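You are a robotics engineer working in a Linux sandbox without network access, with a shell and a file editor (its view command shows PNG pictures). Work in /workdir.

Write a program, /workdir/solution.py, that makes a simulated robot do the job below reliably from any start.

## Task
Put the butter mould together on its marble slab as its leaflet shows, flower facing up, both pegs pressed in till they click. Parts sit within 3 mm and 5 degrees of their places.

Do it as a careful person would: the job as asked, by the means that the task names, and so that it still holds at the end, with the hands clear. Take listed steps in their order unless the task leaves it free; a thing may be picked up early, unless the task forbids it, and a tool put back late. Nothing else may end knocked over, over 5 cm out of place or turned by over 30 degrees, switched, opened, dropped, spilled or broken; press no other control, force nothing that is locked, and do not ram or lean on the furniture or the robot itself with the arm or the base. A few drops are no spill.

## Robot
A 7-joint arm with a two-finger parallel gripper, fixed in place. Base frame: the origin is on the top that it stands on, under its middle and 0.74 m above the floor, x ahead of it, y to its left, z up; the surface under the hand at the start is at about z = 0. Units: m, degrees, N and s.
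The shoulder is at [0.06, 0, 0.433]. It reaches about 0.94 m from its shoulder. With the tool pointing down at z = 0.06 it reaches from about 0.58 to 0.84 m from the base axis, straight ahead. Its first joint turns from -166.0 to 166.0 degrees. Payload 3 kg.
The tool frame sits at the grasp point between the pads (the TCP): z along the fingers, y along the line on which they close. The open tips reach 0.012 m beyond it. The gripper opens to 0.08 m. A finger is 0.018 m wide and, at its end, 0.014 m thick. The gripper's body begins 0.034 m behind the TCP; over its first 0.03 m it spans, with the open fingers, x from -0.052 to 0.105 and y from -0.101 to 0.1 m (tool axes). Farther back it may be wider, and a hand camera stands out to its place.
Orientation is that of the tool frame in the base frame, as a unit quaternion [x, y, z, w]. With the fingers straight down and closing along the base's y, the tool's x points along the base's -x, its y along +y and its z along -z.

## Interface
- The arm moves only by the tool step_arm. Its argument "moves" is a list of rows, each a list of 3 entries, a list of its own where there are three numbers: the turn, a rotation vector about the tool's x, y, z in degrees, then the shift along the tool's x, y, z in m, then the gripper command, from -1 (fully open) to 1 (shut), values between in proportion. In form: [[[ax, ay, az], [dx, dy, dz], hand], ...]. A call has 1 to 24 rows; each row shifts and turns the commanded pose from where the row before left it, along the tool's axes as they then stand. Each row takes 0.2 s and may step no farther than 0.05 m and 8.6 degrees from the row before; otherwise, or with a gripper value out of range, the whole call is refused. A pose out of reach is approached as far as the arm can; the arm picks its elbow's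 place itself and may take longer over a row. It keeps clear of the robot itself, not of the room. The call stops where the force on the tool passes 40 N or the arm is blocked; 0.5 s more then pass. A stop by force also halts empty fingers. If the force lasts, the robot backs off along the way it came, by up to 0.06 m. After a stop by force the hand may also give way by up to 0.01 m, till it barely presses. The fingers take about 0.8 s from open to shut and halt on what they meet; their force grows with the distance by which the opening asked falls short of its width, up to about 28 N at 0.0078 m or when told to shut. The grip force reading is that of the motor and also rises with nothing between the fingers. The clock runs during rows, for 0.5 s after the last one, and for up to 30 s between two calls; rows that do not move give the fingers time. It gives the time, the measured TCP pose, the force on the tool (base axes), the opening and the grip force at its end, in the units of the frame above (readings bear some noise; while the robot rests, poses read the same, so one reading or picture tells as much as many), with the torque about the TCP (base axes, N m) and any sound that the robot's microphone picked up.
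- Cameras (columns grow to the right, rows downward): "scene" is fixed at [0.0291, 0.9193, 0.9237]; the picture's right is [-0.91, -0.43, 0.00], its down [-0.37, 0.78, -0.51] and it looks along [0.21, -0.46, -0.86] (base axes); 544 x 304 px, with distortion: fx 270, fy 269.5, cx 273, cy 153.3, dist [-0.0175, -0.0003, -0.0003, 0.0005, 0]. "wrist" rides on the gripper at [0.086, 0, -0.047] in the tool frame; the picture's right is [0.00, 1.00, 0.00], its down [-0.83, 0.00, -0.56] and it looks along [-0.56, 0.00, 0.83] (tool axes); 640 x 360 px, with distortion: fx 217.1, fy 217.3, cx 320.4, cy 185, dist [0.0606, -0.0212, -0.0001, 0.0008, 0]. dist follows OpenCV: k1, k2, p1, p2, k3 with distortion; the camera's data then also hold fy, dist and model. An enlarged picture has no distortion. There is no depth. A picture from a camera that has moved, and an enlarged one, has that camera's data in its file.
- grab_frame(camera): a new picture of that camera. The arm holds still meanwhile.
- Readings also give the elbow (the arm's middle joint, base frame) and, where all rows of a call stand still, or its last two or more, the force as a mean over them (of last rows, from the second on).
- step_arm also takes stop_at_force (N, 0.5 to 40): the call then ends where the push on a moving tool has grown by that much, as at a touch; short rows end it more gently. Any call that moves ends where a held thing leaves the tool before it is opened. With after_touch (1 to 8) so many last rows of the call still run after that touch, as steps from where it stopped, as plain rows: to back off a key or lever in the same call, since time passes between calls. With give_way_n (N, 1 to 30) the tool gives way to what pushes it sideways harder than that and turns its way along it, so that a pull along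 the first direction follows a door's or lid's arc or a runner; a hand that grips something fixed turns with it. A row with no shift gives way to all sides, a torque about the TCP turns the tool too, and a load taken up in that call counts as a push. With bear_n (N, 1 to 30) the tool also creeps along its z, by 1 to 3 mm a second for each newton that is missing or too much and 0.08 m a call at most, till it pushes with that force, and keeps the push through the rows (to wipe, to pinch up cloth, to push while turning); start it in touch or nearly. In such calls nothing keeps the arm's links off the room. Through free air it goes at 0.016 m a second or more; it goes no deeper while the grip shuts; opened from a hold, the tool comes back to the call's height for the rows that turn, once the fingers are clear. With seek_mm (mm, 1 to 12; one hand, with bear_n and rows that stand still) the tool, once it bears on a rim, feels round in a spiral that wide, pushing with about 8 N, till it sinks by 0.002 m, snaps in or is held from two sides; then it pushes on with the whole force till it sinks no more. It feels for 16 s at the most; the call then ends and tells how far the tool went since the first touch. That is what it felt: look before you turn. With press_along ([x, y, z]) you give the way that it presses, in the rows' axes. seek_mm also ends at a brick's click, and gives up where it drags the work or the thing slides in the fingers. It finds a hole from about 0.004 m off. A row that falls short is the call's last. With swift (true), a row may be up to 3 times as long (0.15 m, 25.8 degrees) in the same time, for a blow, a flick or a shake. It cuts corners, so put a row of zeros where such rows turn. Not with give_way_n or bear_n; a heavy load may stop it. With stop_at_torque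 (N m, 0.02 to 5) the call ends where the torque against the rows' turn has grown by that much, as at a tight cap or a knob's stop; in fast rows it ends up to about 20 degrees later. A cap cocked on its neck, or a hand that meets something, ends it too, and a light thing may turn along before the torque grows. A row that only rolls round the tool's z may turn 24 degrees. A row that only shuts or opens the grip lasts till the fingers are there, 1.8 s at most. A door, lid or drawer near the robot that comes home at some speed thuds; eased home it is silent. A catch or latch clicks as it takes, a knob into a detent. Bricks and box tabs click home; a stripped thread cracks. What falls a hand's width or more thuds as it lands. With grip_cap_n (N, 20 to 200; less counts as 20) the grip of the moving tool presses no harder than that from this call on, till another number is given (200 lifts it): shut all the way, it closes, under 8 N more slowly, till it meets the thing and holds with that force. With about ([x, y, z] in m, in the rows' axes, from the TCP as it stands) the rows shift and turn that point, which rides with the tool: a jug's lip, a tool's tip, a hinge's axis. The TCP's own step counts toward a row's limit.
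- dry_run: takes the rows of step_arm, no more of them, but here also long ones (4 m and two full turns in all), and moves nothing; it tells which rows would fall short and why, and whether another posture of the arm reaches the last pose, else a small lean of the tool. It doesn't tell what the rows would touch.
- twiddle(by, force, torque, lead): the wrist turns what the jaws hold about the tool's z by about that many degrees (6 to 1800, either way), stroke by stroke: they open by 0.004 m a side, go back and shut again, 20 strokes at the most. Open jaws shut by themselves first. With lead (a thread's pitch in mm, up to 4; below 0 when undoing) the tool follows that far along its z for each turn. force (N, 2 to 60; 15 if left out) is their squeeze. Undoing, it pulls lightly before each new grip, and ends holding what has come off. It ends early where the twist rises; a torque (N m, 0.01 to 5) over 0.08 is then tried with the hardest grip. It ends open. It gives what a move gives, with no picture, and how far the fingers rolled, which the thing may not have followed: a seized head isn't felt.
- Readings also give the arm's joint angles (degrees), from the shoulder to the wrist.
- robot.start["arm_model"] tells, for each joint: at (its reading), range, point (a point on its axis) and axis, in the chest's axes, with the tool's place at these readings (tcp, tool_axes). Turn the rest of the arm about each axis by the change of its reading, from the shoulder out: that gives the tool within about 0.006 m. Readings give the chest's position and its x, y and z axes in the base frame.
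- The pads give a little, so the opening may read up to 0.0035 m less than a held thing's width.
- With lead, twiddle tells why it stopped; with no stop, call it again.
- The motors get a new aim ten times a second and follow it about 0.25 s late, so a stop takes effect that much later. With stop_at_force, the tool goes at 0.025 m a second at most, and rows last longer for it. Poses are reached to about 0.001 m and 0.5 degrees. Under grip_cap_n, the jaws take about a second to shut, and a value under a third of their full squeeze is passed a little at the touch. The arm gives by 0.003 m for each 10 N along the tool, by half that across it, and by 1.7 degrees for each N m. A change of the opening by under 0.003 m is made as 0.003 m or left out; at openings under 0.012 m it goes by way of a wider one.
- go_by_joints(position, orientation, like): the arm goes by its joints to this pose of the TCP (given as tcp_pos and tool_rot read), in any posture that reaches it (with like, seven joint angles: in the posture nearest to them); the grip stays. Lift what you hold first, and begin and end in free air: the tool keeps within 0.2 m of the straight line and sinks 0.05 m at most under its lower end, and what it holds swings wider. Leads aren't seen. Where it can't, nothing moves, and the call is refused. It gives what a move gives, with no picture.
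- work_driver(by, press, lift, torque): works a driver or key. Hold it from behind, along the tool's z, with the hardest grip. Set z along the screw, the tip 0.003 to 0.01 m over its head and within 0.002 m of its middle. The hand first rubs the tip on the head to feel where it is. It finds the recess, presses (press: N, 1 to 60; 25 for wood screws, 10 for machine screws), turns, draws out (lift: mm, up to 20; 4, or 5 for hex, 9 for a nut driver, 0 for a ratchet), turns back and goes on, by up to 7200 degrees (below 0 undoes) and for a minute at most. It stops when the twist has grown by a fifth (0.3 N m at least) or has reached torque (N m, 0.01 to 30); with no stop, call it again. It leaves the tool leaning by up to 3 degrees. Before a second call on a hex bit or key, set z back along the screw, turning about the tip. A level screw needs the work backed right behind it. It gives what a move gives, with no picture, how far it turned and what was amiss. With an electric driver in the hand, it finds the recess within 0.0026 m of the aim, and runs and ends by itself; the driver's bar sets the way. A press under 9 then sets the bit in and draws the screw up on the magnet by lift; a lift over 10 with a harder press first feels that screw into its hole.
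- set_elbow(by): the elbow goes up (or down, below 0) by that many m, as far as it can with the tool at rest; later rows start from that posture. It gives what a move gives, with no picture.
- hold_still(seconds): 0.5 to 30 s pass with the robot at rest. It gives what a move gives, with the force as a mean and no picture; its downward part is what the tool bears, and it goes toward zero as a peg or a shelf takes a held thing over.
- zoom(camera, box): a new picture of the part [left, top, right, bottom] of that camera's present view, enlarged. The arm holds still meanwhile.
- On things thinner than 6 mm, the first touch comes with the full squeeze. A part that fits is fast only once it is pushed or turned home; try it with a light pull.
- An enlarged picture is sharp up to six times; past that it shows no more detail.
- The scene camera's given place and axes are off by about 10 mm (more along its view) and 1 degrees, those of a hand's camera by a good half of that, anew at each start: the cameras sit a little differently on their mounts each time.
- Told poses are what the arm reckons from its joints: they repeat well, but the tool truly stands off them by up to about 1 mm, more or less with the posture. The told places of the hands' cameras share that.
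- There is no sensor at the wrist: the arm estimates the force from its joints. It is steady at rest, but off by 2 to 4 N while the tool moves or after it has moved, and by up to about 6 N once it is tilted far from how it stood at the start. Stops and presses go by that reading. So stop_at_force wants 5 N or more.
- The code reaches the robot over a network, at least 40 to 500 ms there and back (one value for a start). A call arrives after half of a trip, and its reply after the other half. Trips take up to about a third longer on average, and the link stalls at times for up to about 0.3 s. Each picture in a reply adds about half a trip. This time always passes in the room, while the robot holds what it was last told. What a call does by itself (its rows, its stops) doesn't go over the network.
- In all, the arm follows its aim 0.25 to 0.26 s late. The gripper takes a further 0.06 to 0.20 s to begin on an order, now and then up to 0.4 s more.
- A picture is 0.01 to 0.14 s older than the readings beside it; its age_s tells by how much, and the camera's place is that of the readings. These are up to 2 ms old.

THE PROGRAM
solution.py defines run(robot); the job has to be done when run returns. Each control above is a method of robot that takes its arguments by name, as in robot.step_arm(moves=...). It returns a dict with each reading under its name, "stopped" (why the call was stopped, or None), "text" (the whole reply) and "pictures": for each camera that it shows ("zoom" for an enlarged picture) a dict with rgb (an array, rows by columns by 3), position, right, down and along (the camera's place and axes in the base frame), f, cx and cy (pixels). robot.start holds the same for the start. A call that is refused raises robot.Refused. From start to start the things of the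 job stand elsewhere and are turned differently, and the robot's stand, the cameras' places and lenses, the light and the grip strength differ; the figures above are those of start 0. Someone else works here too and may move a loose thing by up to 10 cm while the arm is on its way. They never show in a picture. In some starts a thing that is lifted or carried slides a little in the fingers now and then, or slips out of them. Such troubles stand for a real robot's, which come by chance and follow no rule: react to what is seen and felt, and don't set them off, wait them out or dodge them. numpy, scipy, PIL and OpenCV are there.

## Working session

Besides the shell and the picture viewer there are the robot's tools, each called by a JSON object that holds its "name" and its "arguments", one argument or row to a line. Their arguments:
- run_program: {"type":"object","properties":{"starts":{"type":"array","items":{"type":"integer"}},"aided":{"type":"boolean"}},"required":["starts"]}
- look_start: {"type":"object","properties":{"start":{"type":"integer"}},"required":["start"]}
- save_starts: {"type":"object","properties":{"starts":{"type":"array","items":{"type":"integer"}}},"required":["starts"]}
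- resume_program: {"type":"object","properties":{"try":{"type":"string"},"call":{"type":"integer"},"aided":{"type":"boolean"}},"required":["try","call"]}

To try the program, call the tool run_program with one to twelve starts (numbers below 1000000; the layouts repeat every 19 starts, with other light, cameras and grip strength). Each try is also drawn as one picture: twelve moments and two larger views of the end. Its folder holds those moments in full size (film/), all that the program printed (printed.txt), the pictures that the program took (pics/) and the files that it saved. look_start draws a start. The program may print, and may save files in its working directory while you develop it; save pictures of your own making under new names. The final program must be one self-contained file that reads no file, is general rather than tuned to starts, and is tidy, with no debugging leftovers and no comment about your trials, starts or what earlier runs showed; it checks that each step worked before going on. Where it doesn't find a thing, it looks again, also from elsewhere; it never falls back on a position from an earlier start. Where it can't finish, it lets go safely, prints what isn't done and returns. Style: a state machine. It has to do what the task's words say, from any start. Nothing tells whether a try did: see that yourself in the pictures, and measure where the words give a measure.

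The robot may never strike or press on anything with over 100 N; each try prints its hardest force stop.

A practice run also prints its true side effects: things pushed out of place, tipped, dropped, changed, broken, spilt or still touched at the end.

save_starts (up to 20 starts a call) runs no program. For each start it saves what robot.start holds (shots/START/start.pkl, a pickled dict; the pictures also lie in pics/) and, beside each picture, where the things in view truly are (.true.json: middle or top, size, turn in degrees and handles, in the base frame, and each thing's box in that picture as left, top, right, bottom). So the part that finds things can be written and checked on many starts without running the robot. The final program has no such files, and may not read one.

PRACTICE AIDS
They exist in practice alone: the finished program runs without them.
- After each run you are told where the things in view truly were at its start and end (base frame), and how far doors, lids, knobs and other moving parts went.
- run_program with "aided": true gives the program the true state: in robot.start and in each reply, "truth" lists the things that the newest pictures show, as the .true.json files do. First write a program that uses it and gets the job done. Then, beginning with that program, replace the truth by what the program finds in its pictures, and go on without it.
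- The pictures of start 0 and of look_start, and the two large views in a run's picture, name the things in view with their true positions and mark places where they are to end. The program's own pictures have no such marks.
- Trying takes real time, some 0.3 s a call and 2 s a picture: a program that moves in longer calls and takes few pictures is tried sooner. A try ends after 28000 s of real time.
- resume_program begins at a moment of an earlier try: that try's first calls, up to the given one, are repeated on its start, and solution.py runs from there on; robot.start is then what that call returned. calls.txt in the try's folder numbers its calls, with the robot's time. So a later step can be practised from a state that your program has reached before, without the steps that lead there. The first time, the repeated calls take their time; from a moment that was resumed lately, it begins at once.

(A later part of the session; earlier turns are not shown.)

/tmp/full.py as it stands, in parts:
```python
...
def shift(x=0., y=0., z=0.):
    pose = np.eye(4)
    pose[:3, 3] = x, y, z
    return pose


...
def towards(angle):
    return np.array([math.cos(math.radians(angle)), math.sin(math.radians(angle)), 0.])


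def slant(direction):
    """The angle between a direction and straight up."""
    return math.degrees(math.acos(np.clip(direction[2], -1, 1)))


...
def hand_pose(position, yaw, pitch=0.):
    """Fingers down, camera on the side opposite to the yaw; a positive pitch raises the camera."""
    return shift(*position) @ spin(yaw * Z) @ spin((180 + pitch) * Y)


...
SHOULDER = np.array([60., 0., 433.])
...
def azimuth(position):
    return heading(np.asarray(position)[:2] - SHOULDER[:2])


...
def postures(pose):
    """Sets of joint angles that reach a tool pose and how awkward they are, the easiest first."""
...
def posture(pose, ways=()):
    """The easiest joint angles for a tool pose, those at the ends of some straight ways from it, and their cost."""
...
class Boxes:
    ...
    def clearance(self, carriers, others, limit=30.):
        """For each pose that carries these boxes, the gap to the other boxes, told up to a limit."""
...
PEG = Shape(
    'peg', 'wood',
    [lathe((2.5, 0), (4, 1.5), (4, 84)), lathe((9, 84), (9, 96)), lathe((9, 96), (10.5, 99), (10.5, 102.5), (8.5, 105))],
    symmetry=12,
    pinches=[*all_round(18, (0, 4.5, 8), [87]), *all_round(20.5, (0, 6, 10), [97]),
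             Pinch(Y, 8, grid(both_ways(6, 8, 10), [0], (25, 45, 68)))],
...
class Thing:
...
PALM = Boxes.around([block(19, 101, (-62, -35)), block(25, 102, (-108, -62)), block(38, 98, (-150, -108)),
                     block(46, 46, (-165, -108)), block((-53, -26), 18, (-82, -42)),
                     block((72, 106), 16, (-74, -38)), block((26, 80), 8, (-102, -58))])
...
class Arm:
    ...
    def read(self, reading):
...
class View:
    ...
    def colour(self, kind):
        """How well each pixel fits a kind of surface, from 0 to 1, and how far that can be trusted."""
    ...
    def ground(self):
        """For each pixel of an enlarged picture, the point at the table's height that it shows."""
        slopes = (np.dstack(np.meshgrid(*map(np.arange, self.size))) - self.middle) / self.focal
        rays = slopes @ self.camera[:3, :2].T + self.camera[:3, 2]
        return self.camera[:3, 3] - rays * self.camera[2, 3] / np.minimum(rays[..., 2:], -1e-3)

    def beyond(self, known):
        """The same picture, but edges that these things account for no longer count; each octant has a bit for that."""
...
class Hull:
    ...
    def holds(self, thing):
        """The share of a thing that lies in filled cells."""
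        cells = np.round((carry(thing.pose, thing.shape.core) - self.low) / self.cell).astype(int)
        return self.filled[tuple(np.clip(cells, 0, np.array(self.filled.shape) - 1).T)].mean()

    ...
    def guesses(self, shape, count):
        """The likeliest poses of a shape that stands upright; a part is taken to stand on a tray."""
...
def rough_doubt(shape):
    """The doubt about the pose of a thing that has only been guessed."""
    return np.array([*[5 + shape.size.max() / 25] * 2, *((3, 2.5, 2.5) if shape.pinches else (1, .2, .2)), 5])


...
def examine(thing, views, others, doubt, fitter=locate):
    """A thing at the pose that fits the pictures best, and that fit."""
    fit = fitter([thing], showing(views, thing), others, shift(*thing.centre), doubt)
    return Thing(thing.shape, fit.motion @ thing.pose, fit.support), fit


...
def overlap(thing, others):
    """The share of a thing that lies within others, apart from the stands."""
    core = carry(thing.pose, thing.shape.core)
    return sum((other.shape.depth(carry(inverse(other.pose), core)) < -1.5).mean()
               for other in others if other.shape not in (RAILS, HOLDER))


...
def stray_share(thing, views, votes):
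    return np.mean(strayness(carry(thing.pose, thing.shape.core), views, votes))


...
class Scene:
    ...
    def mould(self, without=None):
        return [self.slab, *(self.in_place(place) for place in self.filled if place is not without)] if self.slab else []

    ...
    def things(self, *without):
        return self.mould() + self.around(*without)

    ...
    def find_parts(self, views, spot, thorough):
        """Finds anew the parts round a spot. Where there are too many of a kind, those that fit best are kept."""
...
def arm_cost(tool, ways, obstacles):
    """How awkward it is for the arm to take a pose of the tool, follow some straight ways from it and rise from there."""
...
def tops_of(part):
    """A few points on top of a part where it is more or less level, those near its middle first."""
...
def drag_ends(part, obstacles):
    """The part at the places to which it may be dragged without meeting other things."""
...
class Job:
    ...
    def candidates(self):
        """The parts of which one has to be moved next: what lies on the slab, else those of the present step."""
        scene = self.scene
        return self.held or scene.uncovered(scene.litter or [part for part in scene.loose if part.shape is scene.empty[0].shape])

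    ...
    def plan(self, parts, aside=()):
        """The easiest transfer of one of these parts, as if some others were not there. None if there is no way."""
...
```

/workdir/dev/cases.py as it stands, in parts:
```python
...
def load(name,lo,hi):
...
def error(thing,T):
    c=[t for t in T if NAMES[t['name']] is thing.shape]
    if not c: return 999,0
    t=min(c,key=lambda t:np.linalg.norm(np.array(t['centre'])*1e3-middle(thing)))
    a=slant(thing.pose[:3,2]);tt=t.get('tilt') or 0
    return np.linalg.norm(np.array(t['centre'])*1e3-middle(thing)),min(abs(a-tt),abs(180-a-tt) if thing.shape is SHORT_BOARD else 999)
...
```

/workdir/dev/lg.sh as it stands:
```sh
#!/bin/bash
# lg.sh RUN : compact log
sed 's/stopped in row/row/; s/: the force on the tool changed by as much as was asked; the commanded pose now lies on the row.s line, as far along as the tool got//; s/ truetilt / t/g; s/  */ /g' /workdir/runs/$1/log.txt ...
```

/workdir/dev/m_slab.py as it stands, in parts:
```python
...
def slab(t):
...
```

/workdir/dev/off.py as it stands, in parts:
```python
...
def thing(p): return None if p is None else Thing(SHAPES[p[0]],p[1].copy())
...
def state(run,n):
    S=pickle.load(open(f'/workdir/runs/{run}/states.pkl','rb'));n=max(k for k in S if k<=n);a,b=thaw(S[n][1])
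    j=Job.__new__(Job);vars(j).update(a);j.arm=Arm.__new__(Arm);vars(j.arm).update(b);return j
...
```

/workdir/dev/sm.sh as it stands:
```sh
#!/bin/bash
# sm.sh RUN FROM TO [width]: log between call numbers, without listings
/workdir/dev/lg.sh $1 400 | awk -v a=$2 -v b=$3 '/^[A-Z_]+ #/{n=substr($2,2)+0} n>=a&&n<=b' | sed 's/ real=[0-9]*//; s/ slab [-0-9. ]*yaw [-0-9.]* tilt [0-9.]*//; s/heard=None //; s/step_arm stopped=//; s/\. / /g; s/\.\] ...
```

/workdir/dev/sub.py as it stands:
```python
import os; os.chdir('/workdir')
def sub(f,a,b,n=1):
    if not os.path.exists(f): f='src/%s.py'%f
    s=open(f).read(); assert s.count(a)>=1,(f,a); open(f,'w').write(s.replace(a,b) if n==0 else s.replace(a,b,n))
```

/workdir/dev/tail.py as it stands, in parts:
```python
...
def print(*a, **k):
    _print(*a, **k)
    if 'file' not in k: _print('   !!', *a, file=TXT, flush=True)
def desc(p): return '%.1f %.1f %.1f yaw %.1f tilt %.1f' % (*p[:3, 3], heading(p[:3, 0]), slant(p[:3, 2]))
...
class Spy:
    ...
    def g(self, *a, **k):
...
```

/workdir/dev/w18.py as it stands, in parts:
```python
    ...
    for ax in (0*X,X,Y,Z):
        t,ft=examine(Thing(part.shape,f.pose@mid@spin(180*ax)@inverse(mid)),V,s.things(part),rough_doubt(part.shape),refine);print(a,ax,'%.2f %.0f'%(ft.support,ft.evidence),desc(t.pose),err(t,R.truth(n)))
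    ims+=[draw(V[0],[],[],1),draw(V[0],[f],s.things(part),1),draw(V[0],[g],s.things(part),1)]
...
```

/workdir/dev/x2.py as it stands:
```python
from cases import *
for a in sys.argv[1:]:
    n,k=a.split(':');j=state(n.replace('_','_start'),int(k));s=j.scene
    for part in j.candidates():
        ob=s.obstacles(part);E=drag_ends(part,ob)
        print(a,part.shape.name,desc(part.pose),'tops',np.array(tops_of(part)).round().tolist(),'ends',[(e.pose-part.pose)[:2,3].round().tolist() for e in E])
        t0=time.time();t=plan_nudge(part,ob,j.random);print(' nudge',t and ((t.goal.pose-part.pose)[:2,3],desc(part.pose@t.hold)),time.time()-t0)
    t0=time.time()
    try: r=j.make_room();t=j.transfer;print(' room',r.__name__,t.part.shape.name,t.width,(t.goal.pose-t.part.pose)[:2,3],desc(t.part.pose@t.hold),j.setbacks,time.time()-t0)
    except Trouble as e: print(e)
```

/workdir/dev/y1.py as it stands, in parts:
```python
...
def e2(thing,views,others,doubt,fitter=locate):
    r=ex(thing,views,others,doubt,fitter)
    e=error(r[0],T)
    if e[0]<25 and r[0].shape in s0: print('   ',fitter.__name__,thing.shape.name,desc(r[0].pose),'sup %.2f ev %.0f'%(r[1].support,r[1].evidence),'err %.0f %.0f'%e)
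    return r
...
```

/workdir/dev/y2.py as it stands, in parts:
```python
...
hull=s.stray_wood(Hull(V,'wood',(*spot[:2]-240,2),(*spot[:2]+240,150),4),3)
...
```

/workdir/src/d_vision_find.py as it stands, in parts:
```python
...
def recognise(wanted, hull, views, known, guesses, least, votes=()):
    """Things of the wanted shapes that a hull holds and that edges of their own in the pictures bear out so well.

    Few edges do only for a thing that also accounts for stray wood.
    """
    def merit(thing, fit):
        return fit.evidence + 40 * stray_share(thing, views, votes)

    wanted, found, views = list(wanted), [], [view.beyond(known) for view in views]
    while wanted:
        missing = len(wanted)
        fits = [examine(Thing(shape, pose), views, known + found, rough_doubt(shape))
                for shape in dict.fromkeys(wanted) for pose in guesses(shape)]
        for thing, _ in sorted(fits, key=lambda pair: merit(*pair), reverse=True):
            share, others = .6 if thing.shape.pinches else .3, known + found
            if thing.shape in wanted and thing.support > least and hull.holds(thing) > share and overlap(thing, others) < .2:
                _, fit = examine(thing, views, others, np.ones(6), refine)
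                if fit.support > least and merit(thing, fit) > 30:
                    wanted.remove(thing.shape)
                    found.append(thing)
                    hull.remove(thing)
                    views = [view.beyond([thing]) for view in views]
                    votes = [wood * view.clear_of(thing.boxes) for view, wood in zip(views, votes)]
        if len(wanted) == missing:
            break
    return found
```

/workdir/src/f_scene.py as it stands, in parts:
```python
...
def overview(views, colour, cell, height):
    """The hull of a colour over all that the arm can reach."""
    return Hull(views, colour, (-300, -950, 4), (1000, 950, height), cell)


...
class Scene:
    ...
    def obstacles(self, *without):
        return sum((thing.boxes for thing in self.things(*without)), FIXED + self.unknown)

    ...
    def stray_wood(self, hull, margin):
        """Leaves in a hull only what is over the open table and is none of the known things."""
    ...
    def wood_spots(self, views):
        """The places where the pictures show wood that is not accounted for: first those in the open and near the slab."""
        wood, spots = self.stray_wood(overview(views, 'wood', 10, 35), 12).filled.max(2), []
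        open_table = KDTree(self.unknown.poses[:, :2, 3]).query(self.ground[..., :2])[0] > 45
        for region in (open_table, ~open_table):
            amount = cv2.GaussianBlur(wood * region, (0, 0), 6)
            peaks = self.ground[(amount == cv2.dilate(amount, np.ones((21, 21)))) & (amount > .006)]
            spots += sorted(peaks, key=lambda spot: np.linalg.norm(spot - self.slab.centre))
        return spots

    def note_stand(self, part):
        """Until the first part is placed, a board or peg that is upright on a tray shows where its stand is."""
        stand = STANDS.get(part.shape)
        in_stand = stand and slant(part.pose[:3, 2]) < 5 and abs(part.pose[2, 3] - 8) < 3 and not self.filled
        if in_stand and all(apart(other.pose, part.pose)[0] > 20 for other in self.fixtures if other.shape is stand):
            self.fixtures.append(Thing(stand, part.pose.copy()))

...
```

View /tmp/a.png

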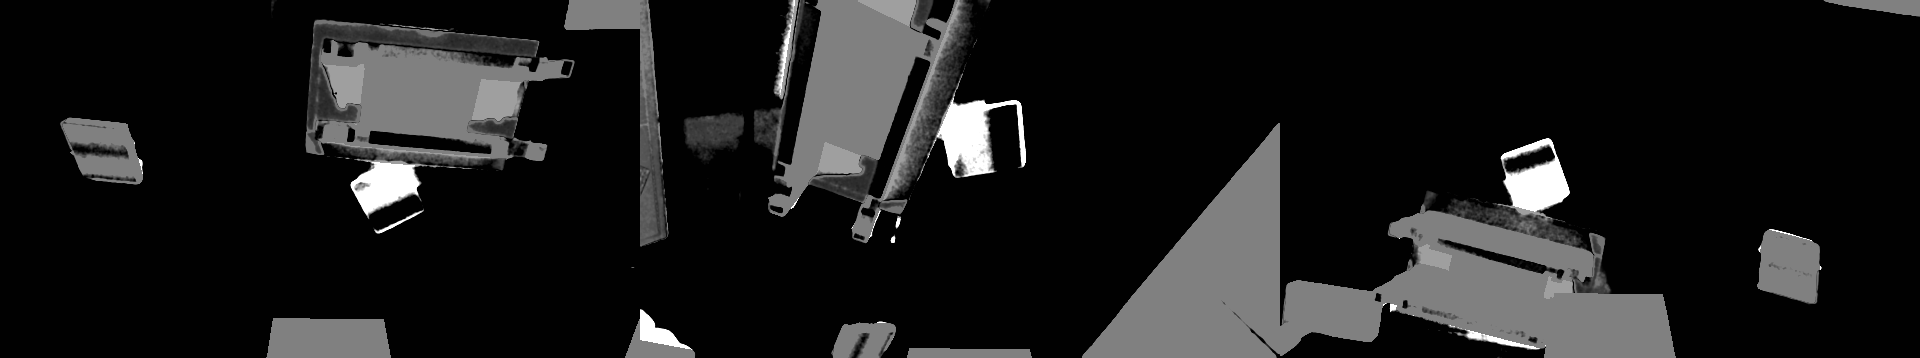

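```bash
cd /workdir; sed -n 1,140p src/d_vision.py
```

```text
# ------------------------------------------------------------------------------------- pictures

def ramp(values, low, high):
    return np.clip((values - low) / (high - low), 0, 1)


def sampled(image, pixels, method=cv2.INTER_LINEAR):
    """The values of an image at an array of pixel positions."""
    flat = pixels.reshape(-1, 2).astype(np.float32)
    rows = np.concatenate([flat, np.zeros((-len(flat) % 1000 or 1000, 2), np.float32)]).reshape(-1, 1000, 2)
    values = cv2.remap(image, rows, None, method, borderMode=cv2.BORDER_REPLICATE)
    return values.reshape(-1, *image.shape[2:])[:len(flat)].reshape(pixels.shape[:-1] + image.shape[2:])


def hidden(points, lens, bodies):
    """Which points are hidden from the lens by convex bodies, given as stacks of planes."""
    covered = np.zeros(len(points), bool)
    for planes in bodies:
        at_point = np.moveaxis(planes[..., :3] @ points.T, -1, 0) + planes[..., 3] + .08
        at_lens = planes[..., :3] @ lens + planes[..., 3] + .08
        crossing = at_point / np.where(at_point == at_lens, 1e-9, at_point - at_lens)
        enters = np.where(at_point > 0, np.where(at_lens < 0, crossing, 1), 0).max(-1)
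        leaves = np.where(at_lens > 0, np.where(at_point < 0, crossing, 0), 1).min(-1)
        covered |= (enters < leaves).any(1)
    return covered


def octants(normals):
    """Which of eight directions the edges with these normals have in a picture."""
    return np.round(np.degrees(np.arctan2(normals[:, 1], normals[:, 0])) / 22.5).astype(int) % 8


HUES = {'wood': (-58, 50), 'green': (-148, 28), 'blue': (122, 38)}


class Eye:
    """What is learnt about the hand's camera: where it truly sits in its told frame, and its colour cast."""

    def __init__(self):
        self.mount, self.cast = np.eye(4), np.zeros(3, np.float32)

    def calibrate(self, slab, views, others, reaches):
        """Fits the mount together with the slab's pose, and takes the marble as white; tells how well it fits."""
        doubt = np.array([6, 6, .4, .05, .05, 3])
        fit = refine([slab], views, others, shift(*slab.centre), doubt, reaches=reaches, calibrate=True)
        slab.pose, self.mount = fit.motion @ slab.pose, self.mount @ fit.mount
        rim = carry(slab.pose, grid(np.linspace(-100, 100, 30), both_ways(48, 58), [24]))
        colours = np.concatenate([sampled(view.image, view.project(rim))[view.shows(view.project(rim))] for view in views])
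        light = np.log(colours[colours.max(1) <= max(240, np.quantile(colours.max(1), .1))] + 6)
        self.cast = np.median(light - light[:, 1:2], 0).astype(np.float32)
        return fit.support


class View:
    """A picture of the hand's camera; some boxes that ride with the tool are in its way."""

    def __init__(self, picture, in_the_way, eye):
        self.image = cv2.GaussianBlur(picture['rgb'].astype(np.float32), (0, 0), .7)
        self.told, self.eye = camera_pose(picture), eye
        self.tool = self.told @ inverse(CAMERA_IN_TOOL)
        self.focal = np.array([picture['f'], picture.get('fy', picture['f'])])
        self.middle = np.array([picture['cx'], picture['cy']])
        self.distortion = picture.get('dist', np.zeros(5))
        self.size = np.array(self.image.shape[1::-1])
        self.hand = Boxes(self.tool @ in_the_way.poses, in_the_way.halves + 1.5 * X)
        self.spreads, self.taken = {}, np.zeros(self.image.shape[:2], np.uint8)

    @property
    def camera(self):
        return self.told @ self.eye.mount

    def project(self, points):
        """The pixel positions of points; those outside the field of view land far off the picture."""
        local = carry(inverse(self.camera), points)
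        x, y = np.moveaxis(local[..., :2] / np.maximum(local[..., 2:], 1e-3), -1, 0)
        k1, k2, p1, p2, k3 = self.distortion
        r = np.minimum(x * x + y * y, 3.3)
        radial = 1 + r * (k1 + r * (k2 + r * k3))
        bent = np.stack([x * radial + 2 * p1 * x * y + p2 * (r + 2 * x * x),
                         y * radial + 2 * p2 * x * y + p1 * (r + 2 * y * y)], -1)
        return np.where(r[..., None] < 3.3, self.focal * bent + self.middle, -1e4)

    def shows(self, pixels, border=3):
        return ((pixels >= border) & (pixels < self.size - 1 - border)).all(-1)

    def box_round(self, points, tool):
        """The part of such a picture that would show these points with the tool at another pose."""
        pixels = np.clip(self.project(carry(self.tool @ inverse(tool), points)), 0, self.size)
        half = self.size / 2 * np.clip((np.ptp(pixels, axis=0) / self.size).max() + .04, 1 / 6, 1)
        middle = np.clip((pixels.min(0) + pixels.max(0)) / 2, half, self.size - half)
        return [int(edge) for edge in (*(middle - half), *(middle + half))]

    def sharpness(self, point):
        """Pixels for each mm at a point."""
        return self.focal[0] / np.linalg.norm(point - self.camera[:3, 3])

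    def colour(self, kind):
        """How well each pixel fits a kind of surface, from 0 to 1, and how far that can be trusted."""
        light = np.log(self.image + 6) - self.eye.cast
        red, blue = light[..., 0] - light[..., 1], light[..., 2] - light[..., 1]
        chroma, hue = np.hypot(red, blue), np.degrees(np.arctan2(blue, red))
        fits = {name: ramp(chroma, .06, .13) * ramp(np.abs(wrapped(hue - middle)), width + 6, width - 6)
                for name, (middle, width) in HUES.items()}
        fits['white'] = ramp(chroma, .22, .15) * ramp(light[..., 1], 3.4, 3.8)
        glare = ramp(chroma, .14, .08) * ramp(self.image.max(2), 190, 220)
        masked = np.maximum(glare, fits['wood'] * (kind in ('white', 'blue')))
        return fits[kind], self.unblocked * (1 - .9 * masked * (1 - fits[kind]))

    def clear_of(self, boxes):
        """Which pixels show none of these boxes."""
        free = np.ones(self.image.shape[:2], np.float32)
        for pose, half in zip(boxes.poses, boxes.halves):
            pixels = self.project(carry(pose, (half + 1) * grid(*[np.linspace(-1, 1, 5)] * 3)))
            pixels = pixels[pixels[:, 0] > -1e4].astype(np.int32)
            if len(pixels):
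                cv2.fillConvexPoly(free, cv2.convexHull(pixels), 0)
        return free

    @cached_property
    def unblocked(self):
        return self.clear_of(self.hand)

    @property
    def ground(self):
        """For each pixel of an enlarged picture, the point at the table's height that it shows."""
        slopes = (np.dstack(np.meshgrid(*map(np.arange, self.size))) - self.middle) / self.focal
        rays = slopes @ self.camera[:3, :2].T + self.camera[:3, 2]
        return self.camera[:3, 3] - rays * self.camera[2, 3] / np.minimum(rays[..., 2:], -1e-3)

    def beyond(self, known):
        """The same picture, but edges that these things account for no longer count; each octant has a bit for that."""
        view = copy(self)
        points, normals, _ = self.outline(known, [], 1)
        marks, (columns, rows) = np.zeros((8, *self.taken.shape), np.uint8), self.project(points).round().astype(int).T
        marks[(octants(normals) + [[-1], [0], [1]]) % 8, rows, columns] = 1
        view.taken = self.taken | sum(cv2.dilate(layer, np.ones((5, 5))) << bit for bit, layer in enumerate(marks))
        return view
```

```bash
cd /workdir/dev; export OMP_NUM_THREADS=1; cat > y3.py <<'EOF'
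from cases import *
j,V,spot,T=load('037_start114',290,296)
v=V[1];print(j.eye.cast)
w,t=v.colour('wood')
for x in range(305,392,5): print(x,v.image[135,x],w[135,x].round(2),t[135,x].round(2))
print('marble');
for x,y in [(230,195),(215,190),(260,150),(300,80),(70,150),(60,130)]: print(v.image[y,x],w[y,x],t[y,x])
v=V[0];w,t=v.colour('wood')
for x,y in [(420,30),(350,30),(500,50),(500,160),(320,100)]: print(v.image[y,x],w[y,x],t[y,x])
EOF
python y3.py
```

```text
[ 0.11  0.   -0.04]
305 [112.75  79.02  47.24] 1.0 1.0
310 [200.87 138.32  90.82] 1.0 1.0
315 [195.78 133.94  86.09] 1.0 1.0
320 [195.07 131.03  80.47] 1.0 1.0
325 [251.6  202.26 143.39] 1.0 1.0
330 [254.57 234.82 180.08] 1.0 1.0
335 [253.44 234.52 179.83] 1.0 1.0
340 [253.57 235.2  182.  ] 1.0 1.0
345 [254.94 239.2  187.16] 0.89 1.0
350 [254.67 245.97 197.72] 0.01 1.0
355 [252.89 250.1  204.9 ] 0.0 1.0
360 [253.02 254.14 212.13] 0.0 1.0
365 [253.98 254.3  216.97] 0.0 1.0
370 [254.27 254.79 215.27] 0.0 1.0
375 [252.87 248.75 205.44] 0.0 1.0
380 [241.32 210.31 163.45] 1.0 1.0
385 [118.7  122.85  98.65] 0.0 1.0
390 [162.55 184.17 150.7 ] 0.0 1.0
marble
[245.47 221.04 182.55] 1.0 1.0
[253.63 252.67 251.25] 0.0 0.57346845
[213.94 172.99 133.2 ] 1.0 1.0
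[165.18 136.17 122.77] 0.49455383 1.0
[244.15 244.75 219.46] 0.0 0.7960759
[253.84 254.28 247.02] 0.0 0.5655135
[242.7  220.46 203.43] 0.0 0.100000024
[253.59 252.54 242.7 ] 0.0 0.46358782
[254.69 254.59 251.69] 0.0 0.592772
[209.06 178.99 166.08] 0.0 0.4282111
[254.98 254.89 254.75] 0.0 0.6477382
```

```bash
cd /workdir/dev; export OMP_NUM_THREADS=1; python - <<'EOF'
from sub import sub
sub('d_vision','''        red, blue = light[..., 0] - light[..., 1], light[..., 2] - light[..., 1]
''','''        red, blue = light[..., 0] - light[..., 1], light[..., 2] - light[..., 1]
        sunlit_wood = (self.image[..., 0] > 248) & (blue < -.05)
        red = np.where(sunlit_wood, np.maximum(red, -.6 * blue), red)
''')
EOF
cd /workdir/dev; python y2.py 037_114 290 296 2>/dev/null | head -6; cat > y4.py <<'EOF'
from cases import *
import full
name,lo,hi=sys.argv[1].replace('_','_start'),int(sys.argv[2]),int(sys.argv[3])
j,V,spot,T=load(name,lo,hi);s=j.scene
rec=full.recognise
def r2(wanted,hull,views,known,guesses,least,votes=()):
    vs=[v.beyond(known) for v in views]
    for shape in dict.fromkeys(wanted):
        for pose in guesses(shape):
            t,f=examine(Thing(shape,pose),vs,known,rough_doubt(shape))
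            e=error(t,T)
            if e[0]<25: print(shape.name,desc(t.pose),'sup %.2f ev %.0f share %.2f holds %.2f over %.2f'%(f.support,f.evidence,stray_share(t,vs,votes),hull.holds(t),overlap(t,known)),'err %.0f %.0f'%e, '%.2f %.0f'%((g:=examine(t,vs,known,np.ones(6),refine)[1]).support,g.evidence))
    return rec(wanted,hull,views,known,guesses,least,votes)
full.recognise=r2
s.find_parts(V,spot,True)
for t in s.loose: print(t.shape.name,desc(t.pose),'%.2f'%t.support,error(t,T))
EOF
python y4.py 037_142 347 353
```

```text
21115 [242. 482.  74.] [np.int64(5412), np.int64(4529), np.int64(4191), np.int64(3689), np.int64(3191)] [167.63 497.22  36.62]
   184.8 513.9 5.0 yaw 118.1 tilt 85.2 (np.float64(3.8371318261923335), 4.785242483201259) 0.99180716
   188.8 503.9 5.5 yaw 98.2 tilt 88.9 (np.float64(3.823533576497979), 1.0895138985764419) 0.89356714
   170.8 466.6 11.2 yaw 22.6 tilt 95.8 (np.float64(6.462200211563771), 5.810869212599613) 0.9488905
   177.8 524.6 4.5 yaw 138.1 tilt 89.1 (np.float64(3.4830362270137964), 0.9416683887182415) 0.9283859
   188.8 510.2 18.6 yaw 112.4 tilt 88.1 (np.float64(15.425764980554908), 1.9121619566320192) 0.9258832
plunger 232.5 -321.8 8.1 yaw 44.5 tilt 0.3 sup 0.79 ev 106 share 0.89 holds 1.00 over 0.00 err 0 0 0.78 104
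plunger 232.5 -321.8 7.9 yaw 44.5 tilt 0.3 sup 0.78 ev 104 share 0.89 holds 1.00 over 0.00 err 0 0 0.77 101
plunger 232.5 -321.8 7.9 yaw 44.4 tilt 0.3 sup 0.78 ev 105 share 0.89 holds 1.00 over 0.00 err 0 0 0.77 101
plunger 231.2 -321.3 8.0 yaw 58.1 tilt 1.3 sup 0.44 ev -1 share 0.84 holds 0.95 over 0.00 err 0 1 0.44 -1
plunger 232.6 -319.0 7.4 yaw 10.7 tilt 2.1 sup 0.42 ev -7 share 0.74 holds 0.83 over 0.00 err 2 2 0.42 -8
plunger 232.3 -321.5 7.5 yaw 80.5 tilt 0.4 sup 0.41 ev -10 share 0.75 holds 0.86 over 0.00 err 1 0 0.45 4
plunger 219.8 -334.8 8.3 yaw 44.4 tilt 1.0 sup 0.42 ev -8 share 0.71 holds 0.83 over 0.00 err 17 1 0.43 -5
peg 306.6 -328.5 16.1 yaw -33.6 tilt 84.5 sup 0.46 ev 3 share 0.30 holds 0.44 over 0.07 err 6 6 0.49 6
plunger 232.4 -321.8 8.1 yaw 44.5 tilt 0.3 0.79 (np.float64(0.461622524141977), 0.3152911688304439)
```

```bash
cd /workdir/dev; export OMP_NUM_THREADS=1; python - <<'EOF'
from sub import sub
sub('d_vision_find','''            share, others = .6 if thing.shape.pinches else .3, known + found
''','''            share = .3 if not thing.shape.pinches else .4 if thing.shape is PEG and slant(thing.pose[:3, 2]) > 60 else .6
            others = known + found
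''')
sub('f_scene','''        """The places where the pictures show wood that is not accounted for: first those in the open and near the slab."""
''','''        """The places where parts may be, the likeliest first: wood in the open, the known parts, wood by unknown things."""
''')
sub('f_scene','''            spots += sorted(peaks, key=lambda spot: np.linalg.norm(spot - self.slab.centre))
''','''            spots += sorted(peaks, key=lambda spot: np.linalg.norm(spot - self.slab.centre))
            for part in self.loose + self.mould()[1:2]:
                if all(np.linalg.norm((part.centre - spot)[:2]) > 90 for spot in spots):
                    spots.append(part.centre)
''')
EOF
cd /workdir/dev; ./sm.sh 037_start142 353 470 160 | grep -v '^ \(check\)' | head -70; python - <<'EOF'
from cases import *
for n in (353,375,381,389,398,407,412):
    j=state('037_start142',n);print(n,j.setbacks,j.sweeps,np.array(j.leads).round().tolist())
EOF
```

```text
SEARCH #353 t=783
 plunger 232.4 -322.1 8.3 yaw 44.5 tilt 0.7 [err [ 1 -0.2 0.3] -1 t0]
SEARCH #375 t=828
 plunger 232.4 -322.1 8.3 yaw 44.5 tilt 0.7 [err [ 1 -0.2 0.3] -1 t0]
SEARCH #381 t=854
 plunger 232.4 -322.1 8.3 yaw 44.5 tilt 0.7 [err [ 1 -0.2 0.3] -1 t0]
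SEARCH #389 t=873
 plunger 232.4 -322.1 8.3 yaw 44.5 tilt 0.7 [err [ 1 -0.2 0.3] -1 t0]
SEARCH #398 t=896
 plunger 232.4 -322.1 8.3 yaw 44.5 tilt 0.7 [err [ 1 -0.2 0.3] -1 t0]
SEARCH #407 t=918
 plunger 232.4 -322.1 8.3 yaw 44.5 tilt 0.7 [err [ 1 -0.2 0.3] -1 t0]
SEARCH #412 t=936
 plunger 232.7 -322.1 8.6 yaw 44.5 tilt 0.3 [err [ 0.8 -0.3 0.6] -1 t0]
SEARCH #433 t=971
 !! search: there is no place to look from
SEARCH #433 t=971
 plunger 232.7 -322.1 8.6 yaw 44.5 tilt 0.3 [err [ 0.8 -0.3 0.6] -1 t0]
SEARCH #440 t=997
 plunger 232.7 -321.8 8.0 yaw 44.4 tilt 0.6 [err [ 0.8 -0.2 0 ] -1 t0]
SEARCH #461 t=1039
 plunger 232.7 -321.8 8.0 yaw 44.4 tilt 0.6 [err [ 0.8 -0.2 0 ] -1 t0]
SEARCH #469 t=1065
 plunger 232.7 -321.8 8.0 yaw 44.4 tilt 0.6 [err [ 0.8 -0.2 0 ] -1 t0]
353 7 1 []
375 11 2 [[-30, -590, 4], [600, 400, 4], [-300, -170, 4], [790, 40, 4], [100, -720, 4]]
381 11 2 [[600, 400, 4], [-300, -170, 4], [790, 40, 4], [100, -720, 4]]
389 11 2 [[-300, -170, 4], [790, 40, 4], [100, -720, 4]]
398 11 2 [[790, 40, 4], [100, -720, 4]]
407 11 2 [[100, -720, 4]]
412 11 2 []
```

```bash
cd /workdir/dev; export OMP_NUM_THREADS=1; python - <<'EOF'
from sub import sub
s=open('/workdir/src/f_scene.py').read()
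a=s.index("        wood, spots = self.stray_wood(overview");b=s.index("    def note_stand")
s=s[:a]+'''        def peaks(region):
            amount = cv2.GaussianBlur(wood * region, (0, 0), 6)
            found = self.ground[(amount == cv2.dilate(amount, np.ones((21, 21)))) & (amount > .006)]
            return sorted(found, key=lambda spot: np.linalg.norm(spot - self.slab.centre))

        wood = self.stray_wood(overview(views, 'wood', 10, 35), 12).filled.max(2)
        open_table = KDTree(self.unknown.poses[:, :2, 3]).query(self.ground[..., :2])[0] > 45
        spots = peaks(open_table)
        for part in self.loose + self.mould()[1:2]:
            if all(np.linalg.norm((part.centre - spot)[:2]) > 90 for spot in spots):
                spots.append(part.centre)
        return spots + peaks(~open_table)

'''+s[b:]
open('/workdir/src/f_scene.py','w').write(s)
EOF
cd /workdir/dev; cat > y5.py <<'EOF'
from cases import *
j=state('037_start114',296);s=j.scene;part=j.candidates()[0];ob=s.obstacles(part)
print(desc(part.pose),part.centre,np.linalg.norm((part.centre-SHOULDER)[:2]))
tops=tops_of(part);print(np.array(tops).round(),[np.linalg.norm((t-SHOULDER)[:2]).round() for t in tops])
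E=drag_ends(part,ob);print([(e.pose-part.pose)[:2,3].round().tolist() for e in E])
az=azimuth(part.centre)
for top in tops[:3]:
  for lean in (20,30,45,55,65):
    for yaw,pitch in ((az,lean),(az,-lean),(az+180,lean),(az+180,-lean)):
        t=hand_pose(top,yaw,pitch)@shift(9*np.sign(pitch),0,-12)
        if t[:3,2]@towards(az)<0: continue
        q,c=postures(t)
        print(lean,yaw-az,pitch,len(q),c[:1],q[:1].round(),'palm',PALM.clearance(t[None],ob),'cost',arm_cost(t,[40*Z,-45*towards(az)],ob))
EOF
python y5.py
```

```text
245.0 812.8 28.3 yaw 83.5 tilt 108.6 [212.06 816.78  17.1 ] 830.811817415009
[[212. 817.  23.]
 [199. 818.  18.]
 [225. 815.  27.]
 [189. 820.  15.]
 [235. 814.  30.]
 [214. 836.  23.]
 [201. 837.  18.]
 [227. 834.  27.]] [np.float64(831.0), np.float64(830.0), np.float64(832.0), np.float64(830.0), np.float64(833.0), np.float64(850.0), np.float64(849.0), np.float64(851.0)]
[[-45.0, 5.0], [-44.0, -9.0], [-39.0, -22.0], [-31.0, -33.0], [-19.0, -41.0], [-5.0, -45.0], [5.0, 45.0], [-9.0, 44.0], [-22.0, 39.0], [-33.0, 31.0], [-41.0, 19.0], [-84.0, 10.0], [-83.0, -16.0], [-74.0, -41.0], [-58.0, -62.0], [-36.0, -77.0], [-10.0, -84.0], [10.0, 84.0], [-16.0, 83.0], [-41.0, 74.0], [-62.0, 58.0], [-77.0, 36.0]]
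20 0.0 -20 0 [] [] palm [19.1] cost inf
20 180.0 20 0 [] [] palm [30.] cost inf
30 0.0 -30 0 [] [] palm [9.45] cost inf
30 180.0 30 0 [] [] palm [29.71] cost inf
45 0.0 -45 0 [] [] palm [-14.7] cost inf
45 180.0 45 0 [] [] palm [12.05] cost inf
55 0.0 -55 0 [] [] palm [-28.18] cost inf
55 180.0 55 0 [] [] palm [8.3] cost inf
65 0.0 -65 0 [] [] palm [-44.19] cost inf
65 180.0 65 0 [] [] palm [-2.47] cost inf
20 0.0 -20 0 [] [] palm [23.99] cost inf
20 180.0 20 0 [] [] palm [30.] cost inf
30 0.0 -30 0 [] [] palm [4.99] cost inf
30 180.0 30 0 [] [] palm [25.7] cost inf
45 0.0 -45 0 [] [] palm [-15.11] cost inf
45 180.0 45 0 [] [] palm [17.2] cost inf
55 0.0 -55 0 [] [] palm [-32.66] cost inf
55 180.0 55 0 [] [] palm [5.05] cost inf
65 0.0 -65 0 [] [] palm [-47.37] cost inf
65 180.0 65 0 [] [] palm [-4.79] cost inf
20 0.0 -20 0 [] [] palm [23.11] cost inf
20 180.0 20 0 [] [] palm [30.] cost inf
30 0.0 -30 0 [] [] palm [4.12] cost inf
30 180.0 30 0 [] [] palm [30.] cost inf
45 0.0 -45 0 [] [] palm [-14.12] cost inf
45 180.0 45 0 [] [] palm [16.06] cost inf
55 0.0 -55 0 [] [] palm [-24.85] cost inf
55 180.0 55 0 [] [] palm [3.94] cost inf
65 0.0 -65 0 [] [] palm [-39.71] cost inf
65 180.0 65 0 [] [] palm [-5.27] cost inf
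```

```bash
cd /workdir/dev; export OMP_NUM_THREADS=1; python - <<'EOF'
from sub import sub
sub('a_base','(elbow[:, 2, 3] > 0), cost','(elbow[:, 2, 3] > -70), cost')
EOF
cd /workdir/dev; python y5.py | sed -n 4,14p; python x2.py 037_114:296; python - <<'EOF'
from cases import *
j=state('037_start114',296);t=j.plan(j.candidates());print(t and (t.cost,t.width,desc(t.part.pose@t.hold),posture(t.part.pose@t.hold)))
EOF
```

```text
 [225. 815.  27.]
 [189. 820.  15.]
 [235. 814.  30.]
 [214. 836.  23.]
 [201. 837.  18.]
 [227. 834.  27.]] [np.float64(831.0), np.float64(830.0), np.float64(832.0), np.float64(830.0), np.float64(833.0), np.float64(850.0), np.float64(849.0), np.float64(851.0)]
[[-45.0, 5.0], [-44.0, -9.0], [-39.0, -22.0], [-31.0, -33.0], [-19.0, -41.0], [-5.0, -45.0], [5.0, 45.0], [-9.0, 44.0], [-22.0, 39.0], [-33.0, 31.0], [-41.0, 19.0], [-84.0, 10.0], [-83.0, -16.0], [-74.0, -41.0], [-58.0, -62.0], [-36.0, -77.0], [-10.0, -84.0], [10.0, 84.0], [-16.0, 83.0], [-41.0, 74.0], [-62.0, 58.0], [-77.0, 36.0]]
20 0.0 -20 0 [] [] palm [19.1] cost inf
20 180.0 20 0 [] [] palm [30.] cost inf
30 0.0 -30 25 [0.11] [[79. 84. -0. 51.  0. 15.  0.]] palm [9.45] cost 1.5641976001386193
30 180.0 30 25 [0.11] [[  79.   84.   -0.   51.    0.   15. -180.]] palm [29.71] cost 1.564197600138601
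037_114:296 short board 245.0 812.8 28.3 yaw 83.5 tilt 108.6 tops [[212.0, 817.0, 23.0], [199.0, 818.0, 18.0], [225.0, 815.0, 27.0], [189.0, 820.0, 15.0], [235.0, 814.0, 30.0], [214.0, 836.0, 23.0], [201.0, 837.0, 18.0], [227.0, 834.0, 27.0]] ends [[-45.0, 5.0], [-44.0, -9.0], [-39.0, -22.0], [-31.0, -33.0], [-19.0, -41.0], [-5.0, -45.0], [5.0, 45.0], [-9.0, 44.0], [-22.0, 39.0], [-33.0, 31.0], [-41.0, 19.0], [-84.0, 10.0], [-83.0, -16.0], [-74.0, -41.0], [-58.0, -62.0], [-36.0, -77.0], [-10.0, -84.0], [10.0, 84.0], [-16.0, 83.0], [-41.0, 74.0], [-62.0, 58.0], [-77.0, 36.0]]
 nudge (array([-10.1, -84.4]), '213.0 818.3 37.5 yaw -120.0 tilt 150.0') 0.2518794536590576
 room approach short board 0 [-10.1 -84.4] 213.0 818.3 37.5 yaw -120.0 tilt 150.0 27 3.4375717639923096
None
```

```bash
cd /workdir/dev; export OMP_NUM_THREADS=1; cat x7.py; python x7.py 2>&1 | tail -40
```

```text
from cases import *
for a in sys.argv[1:]:
    n,k=a.split(':');name=n.replace('_','_start');k=int(k);C=calls(name);j=state(name,k);t=j.transfer
    print(a,'way',(t.goal.pose-t.part.pose)[:3,3].round(),'tool',(t.part.pose@t.hold)[:3,3].round(),'z',(t.part.pose@t.hold)[:3,2].round(2),'y',(t.part.pose@t.hold)[:3,1].round(2))
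    for i in range(k+1,k+5):
        r=C[i]['reply'];x=r.get('truth') or [];x=x if isinstance(x,list) else x['things']
        c=[(np.round(np.array(y['centre'])*1e3),y.get('yaw'),y.get('tilt')) for y in x if NAMES.get(y['name']) is t.part.shape]
        c=min(c,key=lambda p:np.linalg.norm(p[0]-t.part.centre)) if c else None
        print('  ',i,{k:v for k,v in C[i]['args'].items() if k in('bear_n','stop_at_force')},len(C[i]['args'].get('moves',[])),'t',r.get('t'),(np.array(r['tcp_pos'])*1e3).round(1),r['force'],str(r['stopped'])[:50],c,np.round(r['joint angles']),[k for k in r if k not in ('t','tcp_pos','tool_rot','force','torque','gripper_width','grip_force','joint angles','elbow','chest position','chest axes','stopped','truth','heard')])
```

```bash
cd /workdir/dev; export OMP_NUM_THREADS=1; cat x4.py; python x4.py 2>&1 | tail -40
```

```text
from cases import *
# drags: planned against achieved
for d in sorted(glob.glob('/workdir/runs/03[2-7]_*')):
    name=os.path.basename(d);T=open(d+'/log.txt').read()
    for m in re.finditer(r'^DRAG #(\d+)',T,re.M):
        k=int(m.group(1))
        try: j=state(name,k)
        except Exception as e: print(name,k,'nostate');continue
        C=calls(name);t=j.transfer
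        def tr(n):
            x=C[n]['reply'].get('truth') or [];x=x if isinstance(x,list) else x['things']
            c=[np.array(y['centre'])*1e3 for y in x if NAMES.get(y['name']) is t.part.shape]
            return min(c,key=lambda p:np.linalg.norm(p-t.part.centre)) if c else None
        n=[i for i in range(k+1,k+6) if i in C and 'bear_n' in C[i]['args']]
        if not n: print(name,k,'no bear');continue
        a,b=tr(k),tr(n[-1]+1)
        if a is None or b is None: continue
        way=(t.goal.pose-t.part.pose)[:3,3];tool=t.part.pose@t.hold
        print(name,k,t.part.shape.name,'ptilt %.0f'%slant(t.part.pose[:3,2]),'z %.0f'%t.part.centre[2],'tool tilt %.0f'%slant(-tool[:3,2]),'way in tool',(way@tool[:3,:3]).round(),'moved %.0f of %.0f'%((b-a)@unit(way),np.linalg.norm(way)),'f',C[n[-1]]['reply']['force'],'dz %.1f'%(1e3*(C[n[-1]]['reply']['tcp_pos'][2]-C[n[0]-1]['reply']['tcp_pos'][2])))
034_start77 62 flower print ptilt 0 z 15 tool tilt 19 way in tool [ 75. -30. -26.] moved 71 of 85 f [-5.8, -3.1, 9.6] dz -0.4
035_start100 389 peg ptilt 91 z 10 tool tilt 9 way in tool [-20.  40.  -7.] moved 18 of 45 f [0.6, 0.8, 7.4] dz -2.5
035_start110 64 flower print ptilt 20 z 23 tool tilt 1 way in tool [-85.   9.  -1.] moved 31 of 86 f [1.2, -1.1, -0.5] dz -16.5
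035_start110 381 peg ptilt 87 z 9 tool tilt 1 way in tool [ 42. -15.   1.] moved 19 of 44 f [-3.9, -4.9, 7.6] dz -2.1
035_start96 62 flower print ptilt 0 z 15 tool tilt 30 way in tool [ 61. -49. -34.] moved 0 of 85 f [1.3, 1.1, 0.3] dz -0.1
035_start96 79 flower print ptilt 0 z 15 tool tilt 20 way in tool [ 75. -29. -26.] moved 10 of 85 f [-5.8, -2.3, 10.6] dz -14.3
035_start96 98 flower print ptilt 0 z 15 tool tilt 10 way in tool [ 79. -30. -13.] moved 68 of 85 f [-3.1, -1.8, 7.7] dz -0.1
036_start130 64 flower print ptilt 0 z 15 tool tilt 1 way in tool [ 1. 45.  1.] moved 42 of 45 f [4.3, -0.7, 5.6] dz -0.3
037_start114 152 long board ptilt 55 z 38 tool tilt 0 way in tool [ 41. -17.  -1.] moved 7 of 45 f [2.5, 7.0, 7.1] dz -3.7
037_start114 166 long board ptilt 58 z 38 tool tilt 20 way in tool [-42.   6.  15.] moved 9 of 45 f [-0.5, -6.4, 7.6] dz -3.9
037_start114 179 long board ptilt 58 z 37 tool tilt 10 way in tool [-43.   6.  -8.] moved 9 of 45 f [2.9, 8.3, 8.1] dz -3.7
037_start114 192 long board ptilt 61 z 36 tool tilt 0 way in tool [-18. -42.  -0.] moved 7 of 46 f [0.5, -8.5, 7.8] dz -5.1
037_start114 205 long board ptilt 65 z 34 tool tilt 0 way in tool [ -6. -44.  -1.] moved 16 of 44 f [0.0, 4.0, 6.5] dz -10.4
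037_start134 47 flower print ptilt 1 z 16 tool tilt 29 way in tool [ 31. -26.  18.] moved 7 of 44 f [0.9, 1.9, 1.9] dz -1.8
037_start134 88 flower print ptilt 1 z 15 tool tilt 28 way in tool [ 12. -43.   6.] moved 24 of 45 f [3.2, 5.4, 9.7] dz -0.4
037_start140 173 yoke ptilt 1 z 25 tool tilt 1 way in tool [10. 45. -0.] moved -27 of 46 f [0.4, 0.2, 0.0] dz 0.2
037_start148 266 peg ptilt 86 z 9 tool tilt 31 way in tool [ 31. -27. -18.] moved 36 of 45 f [5.1, 4.8, 8.7] dz -0.1
```

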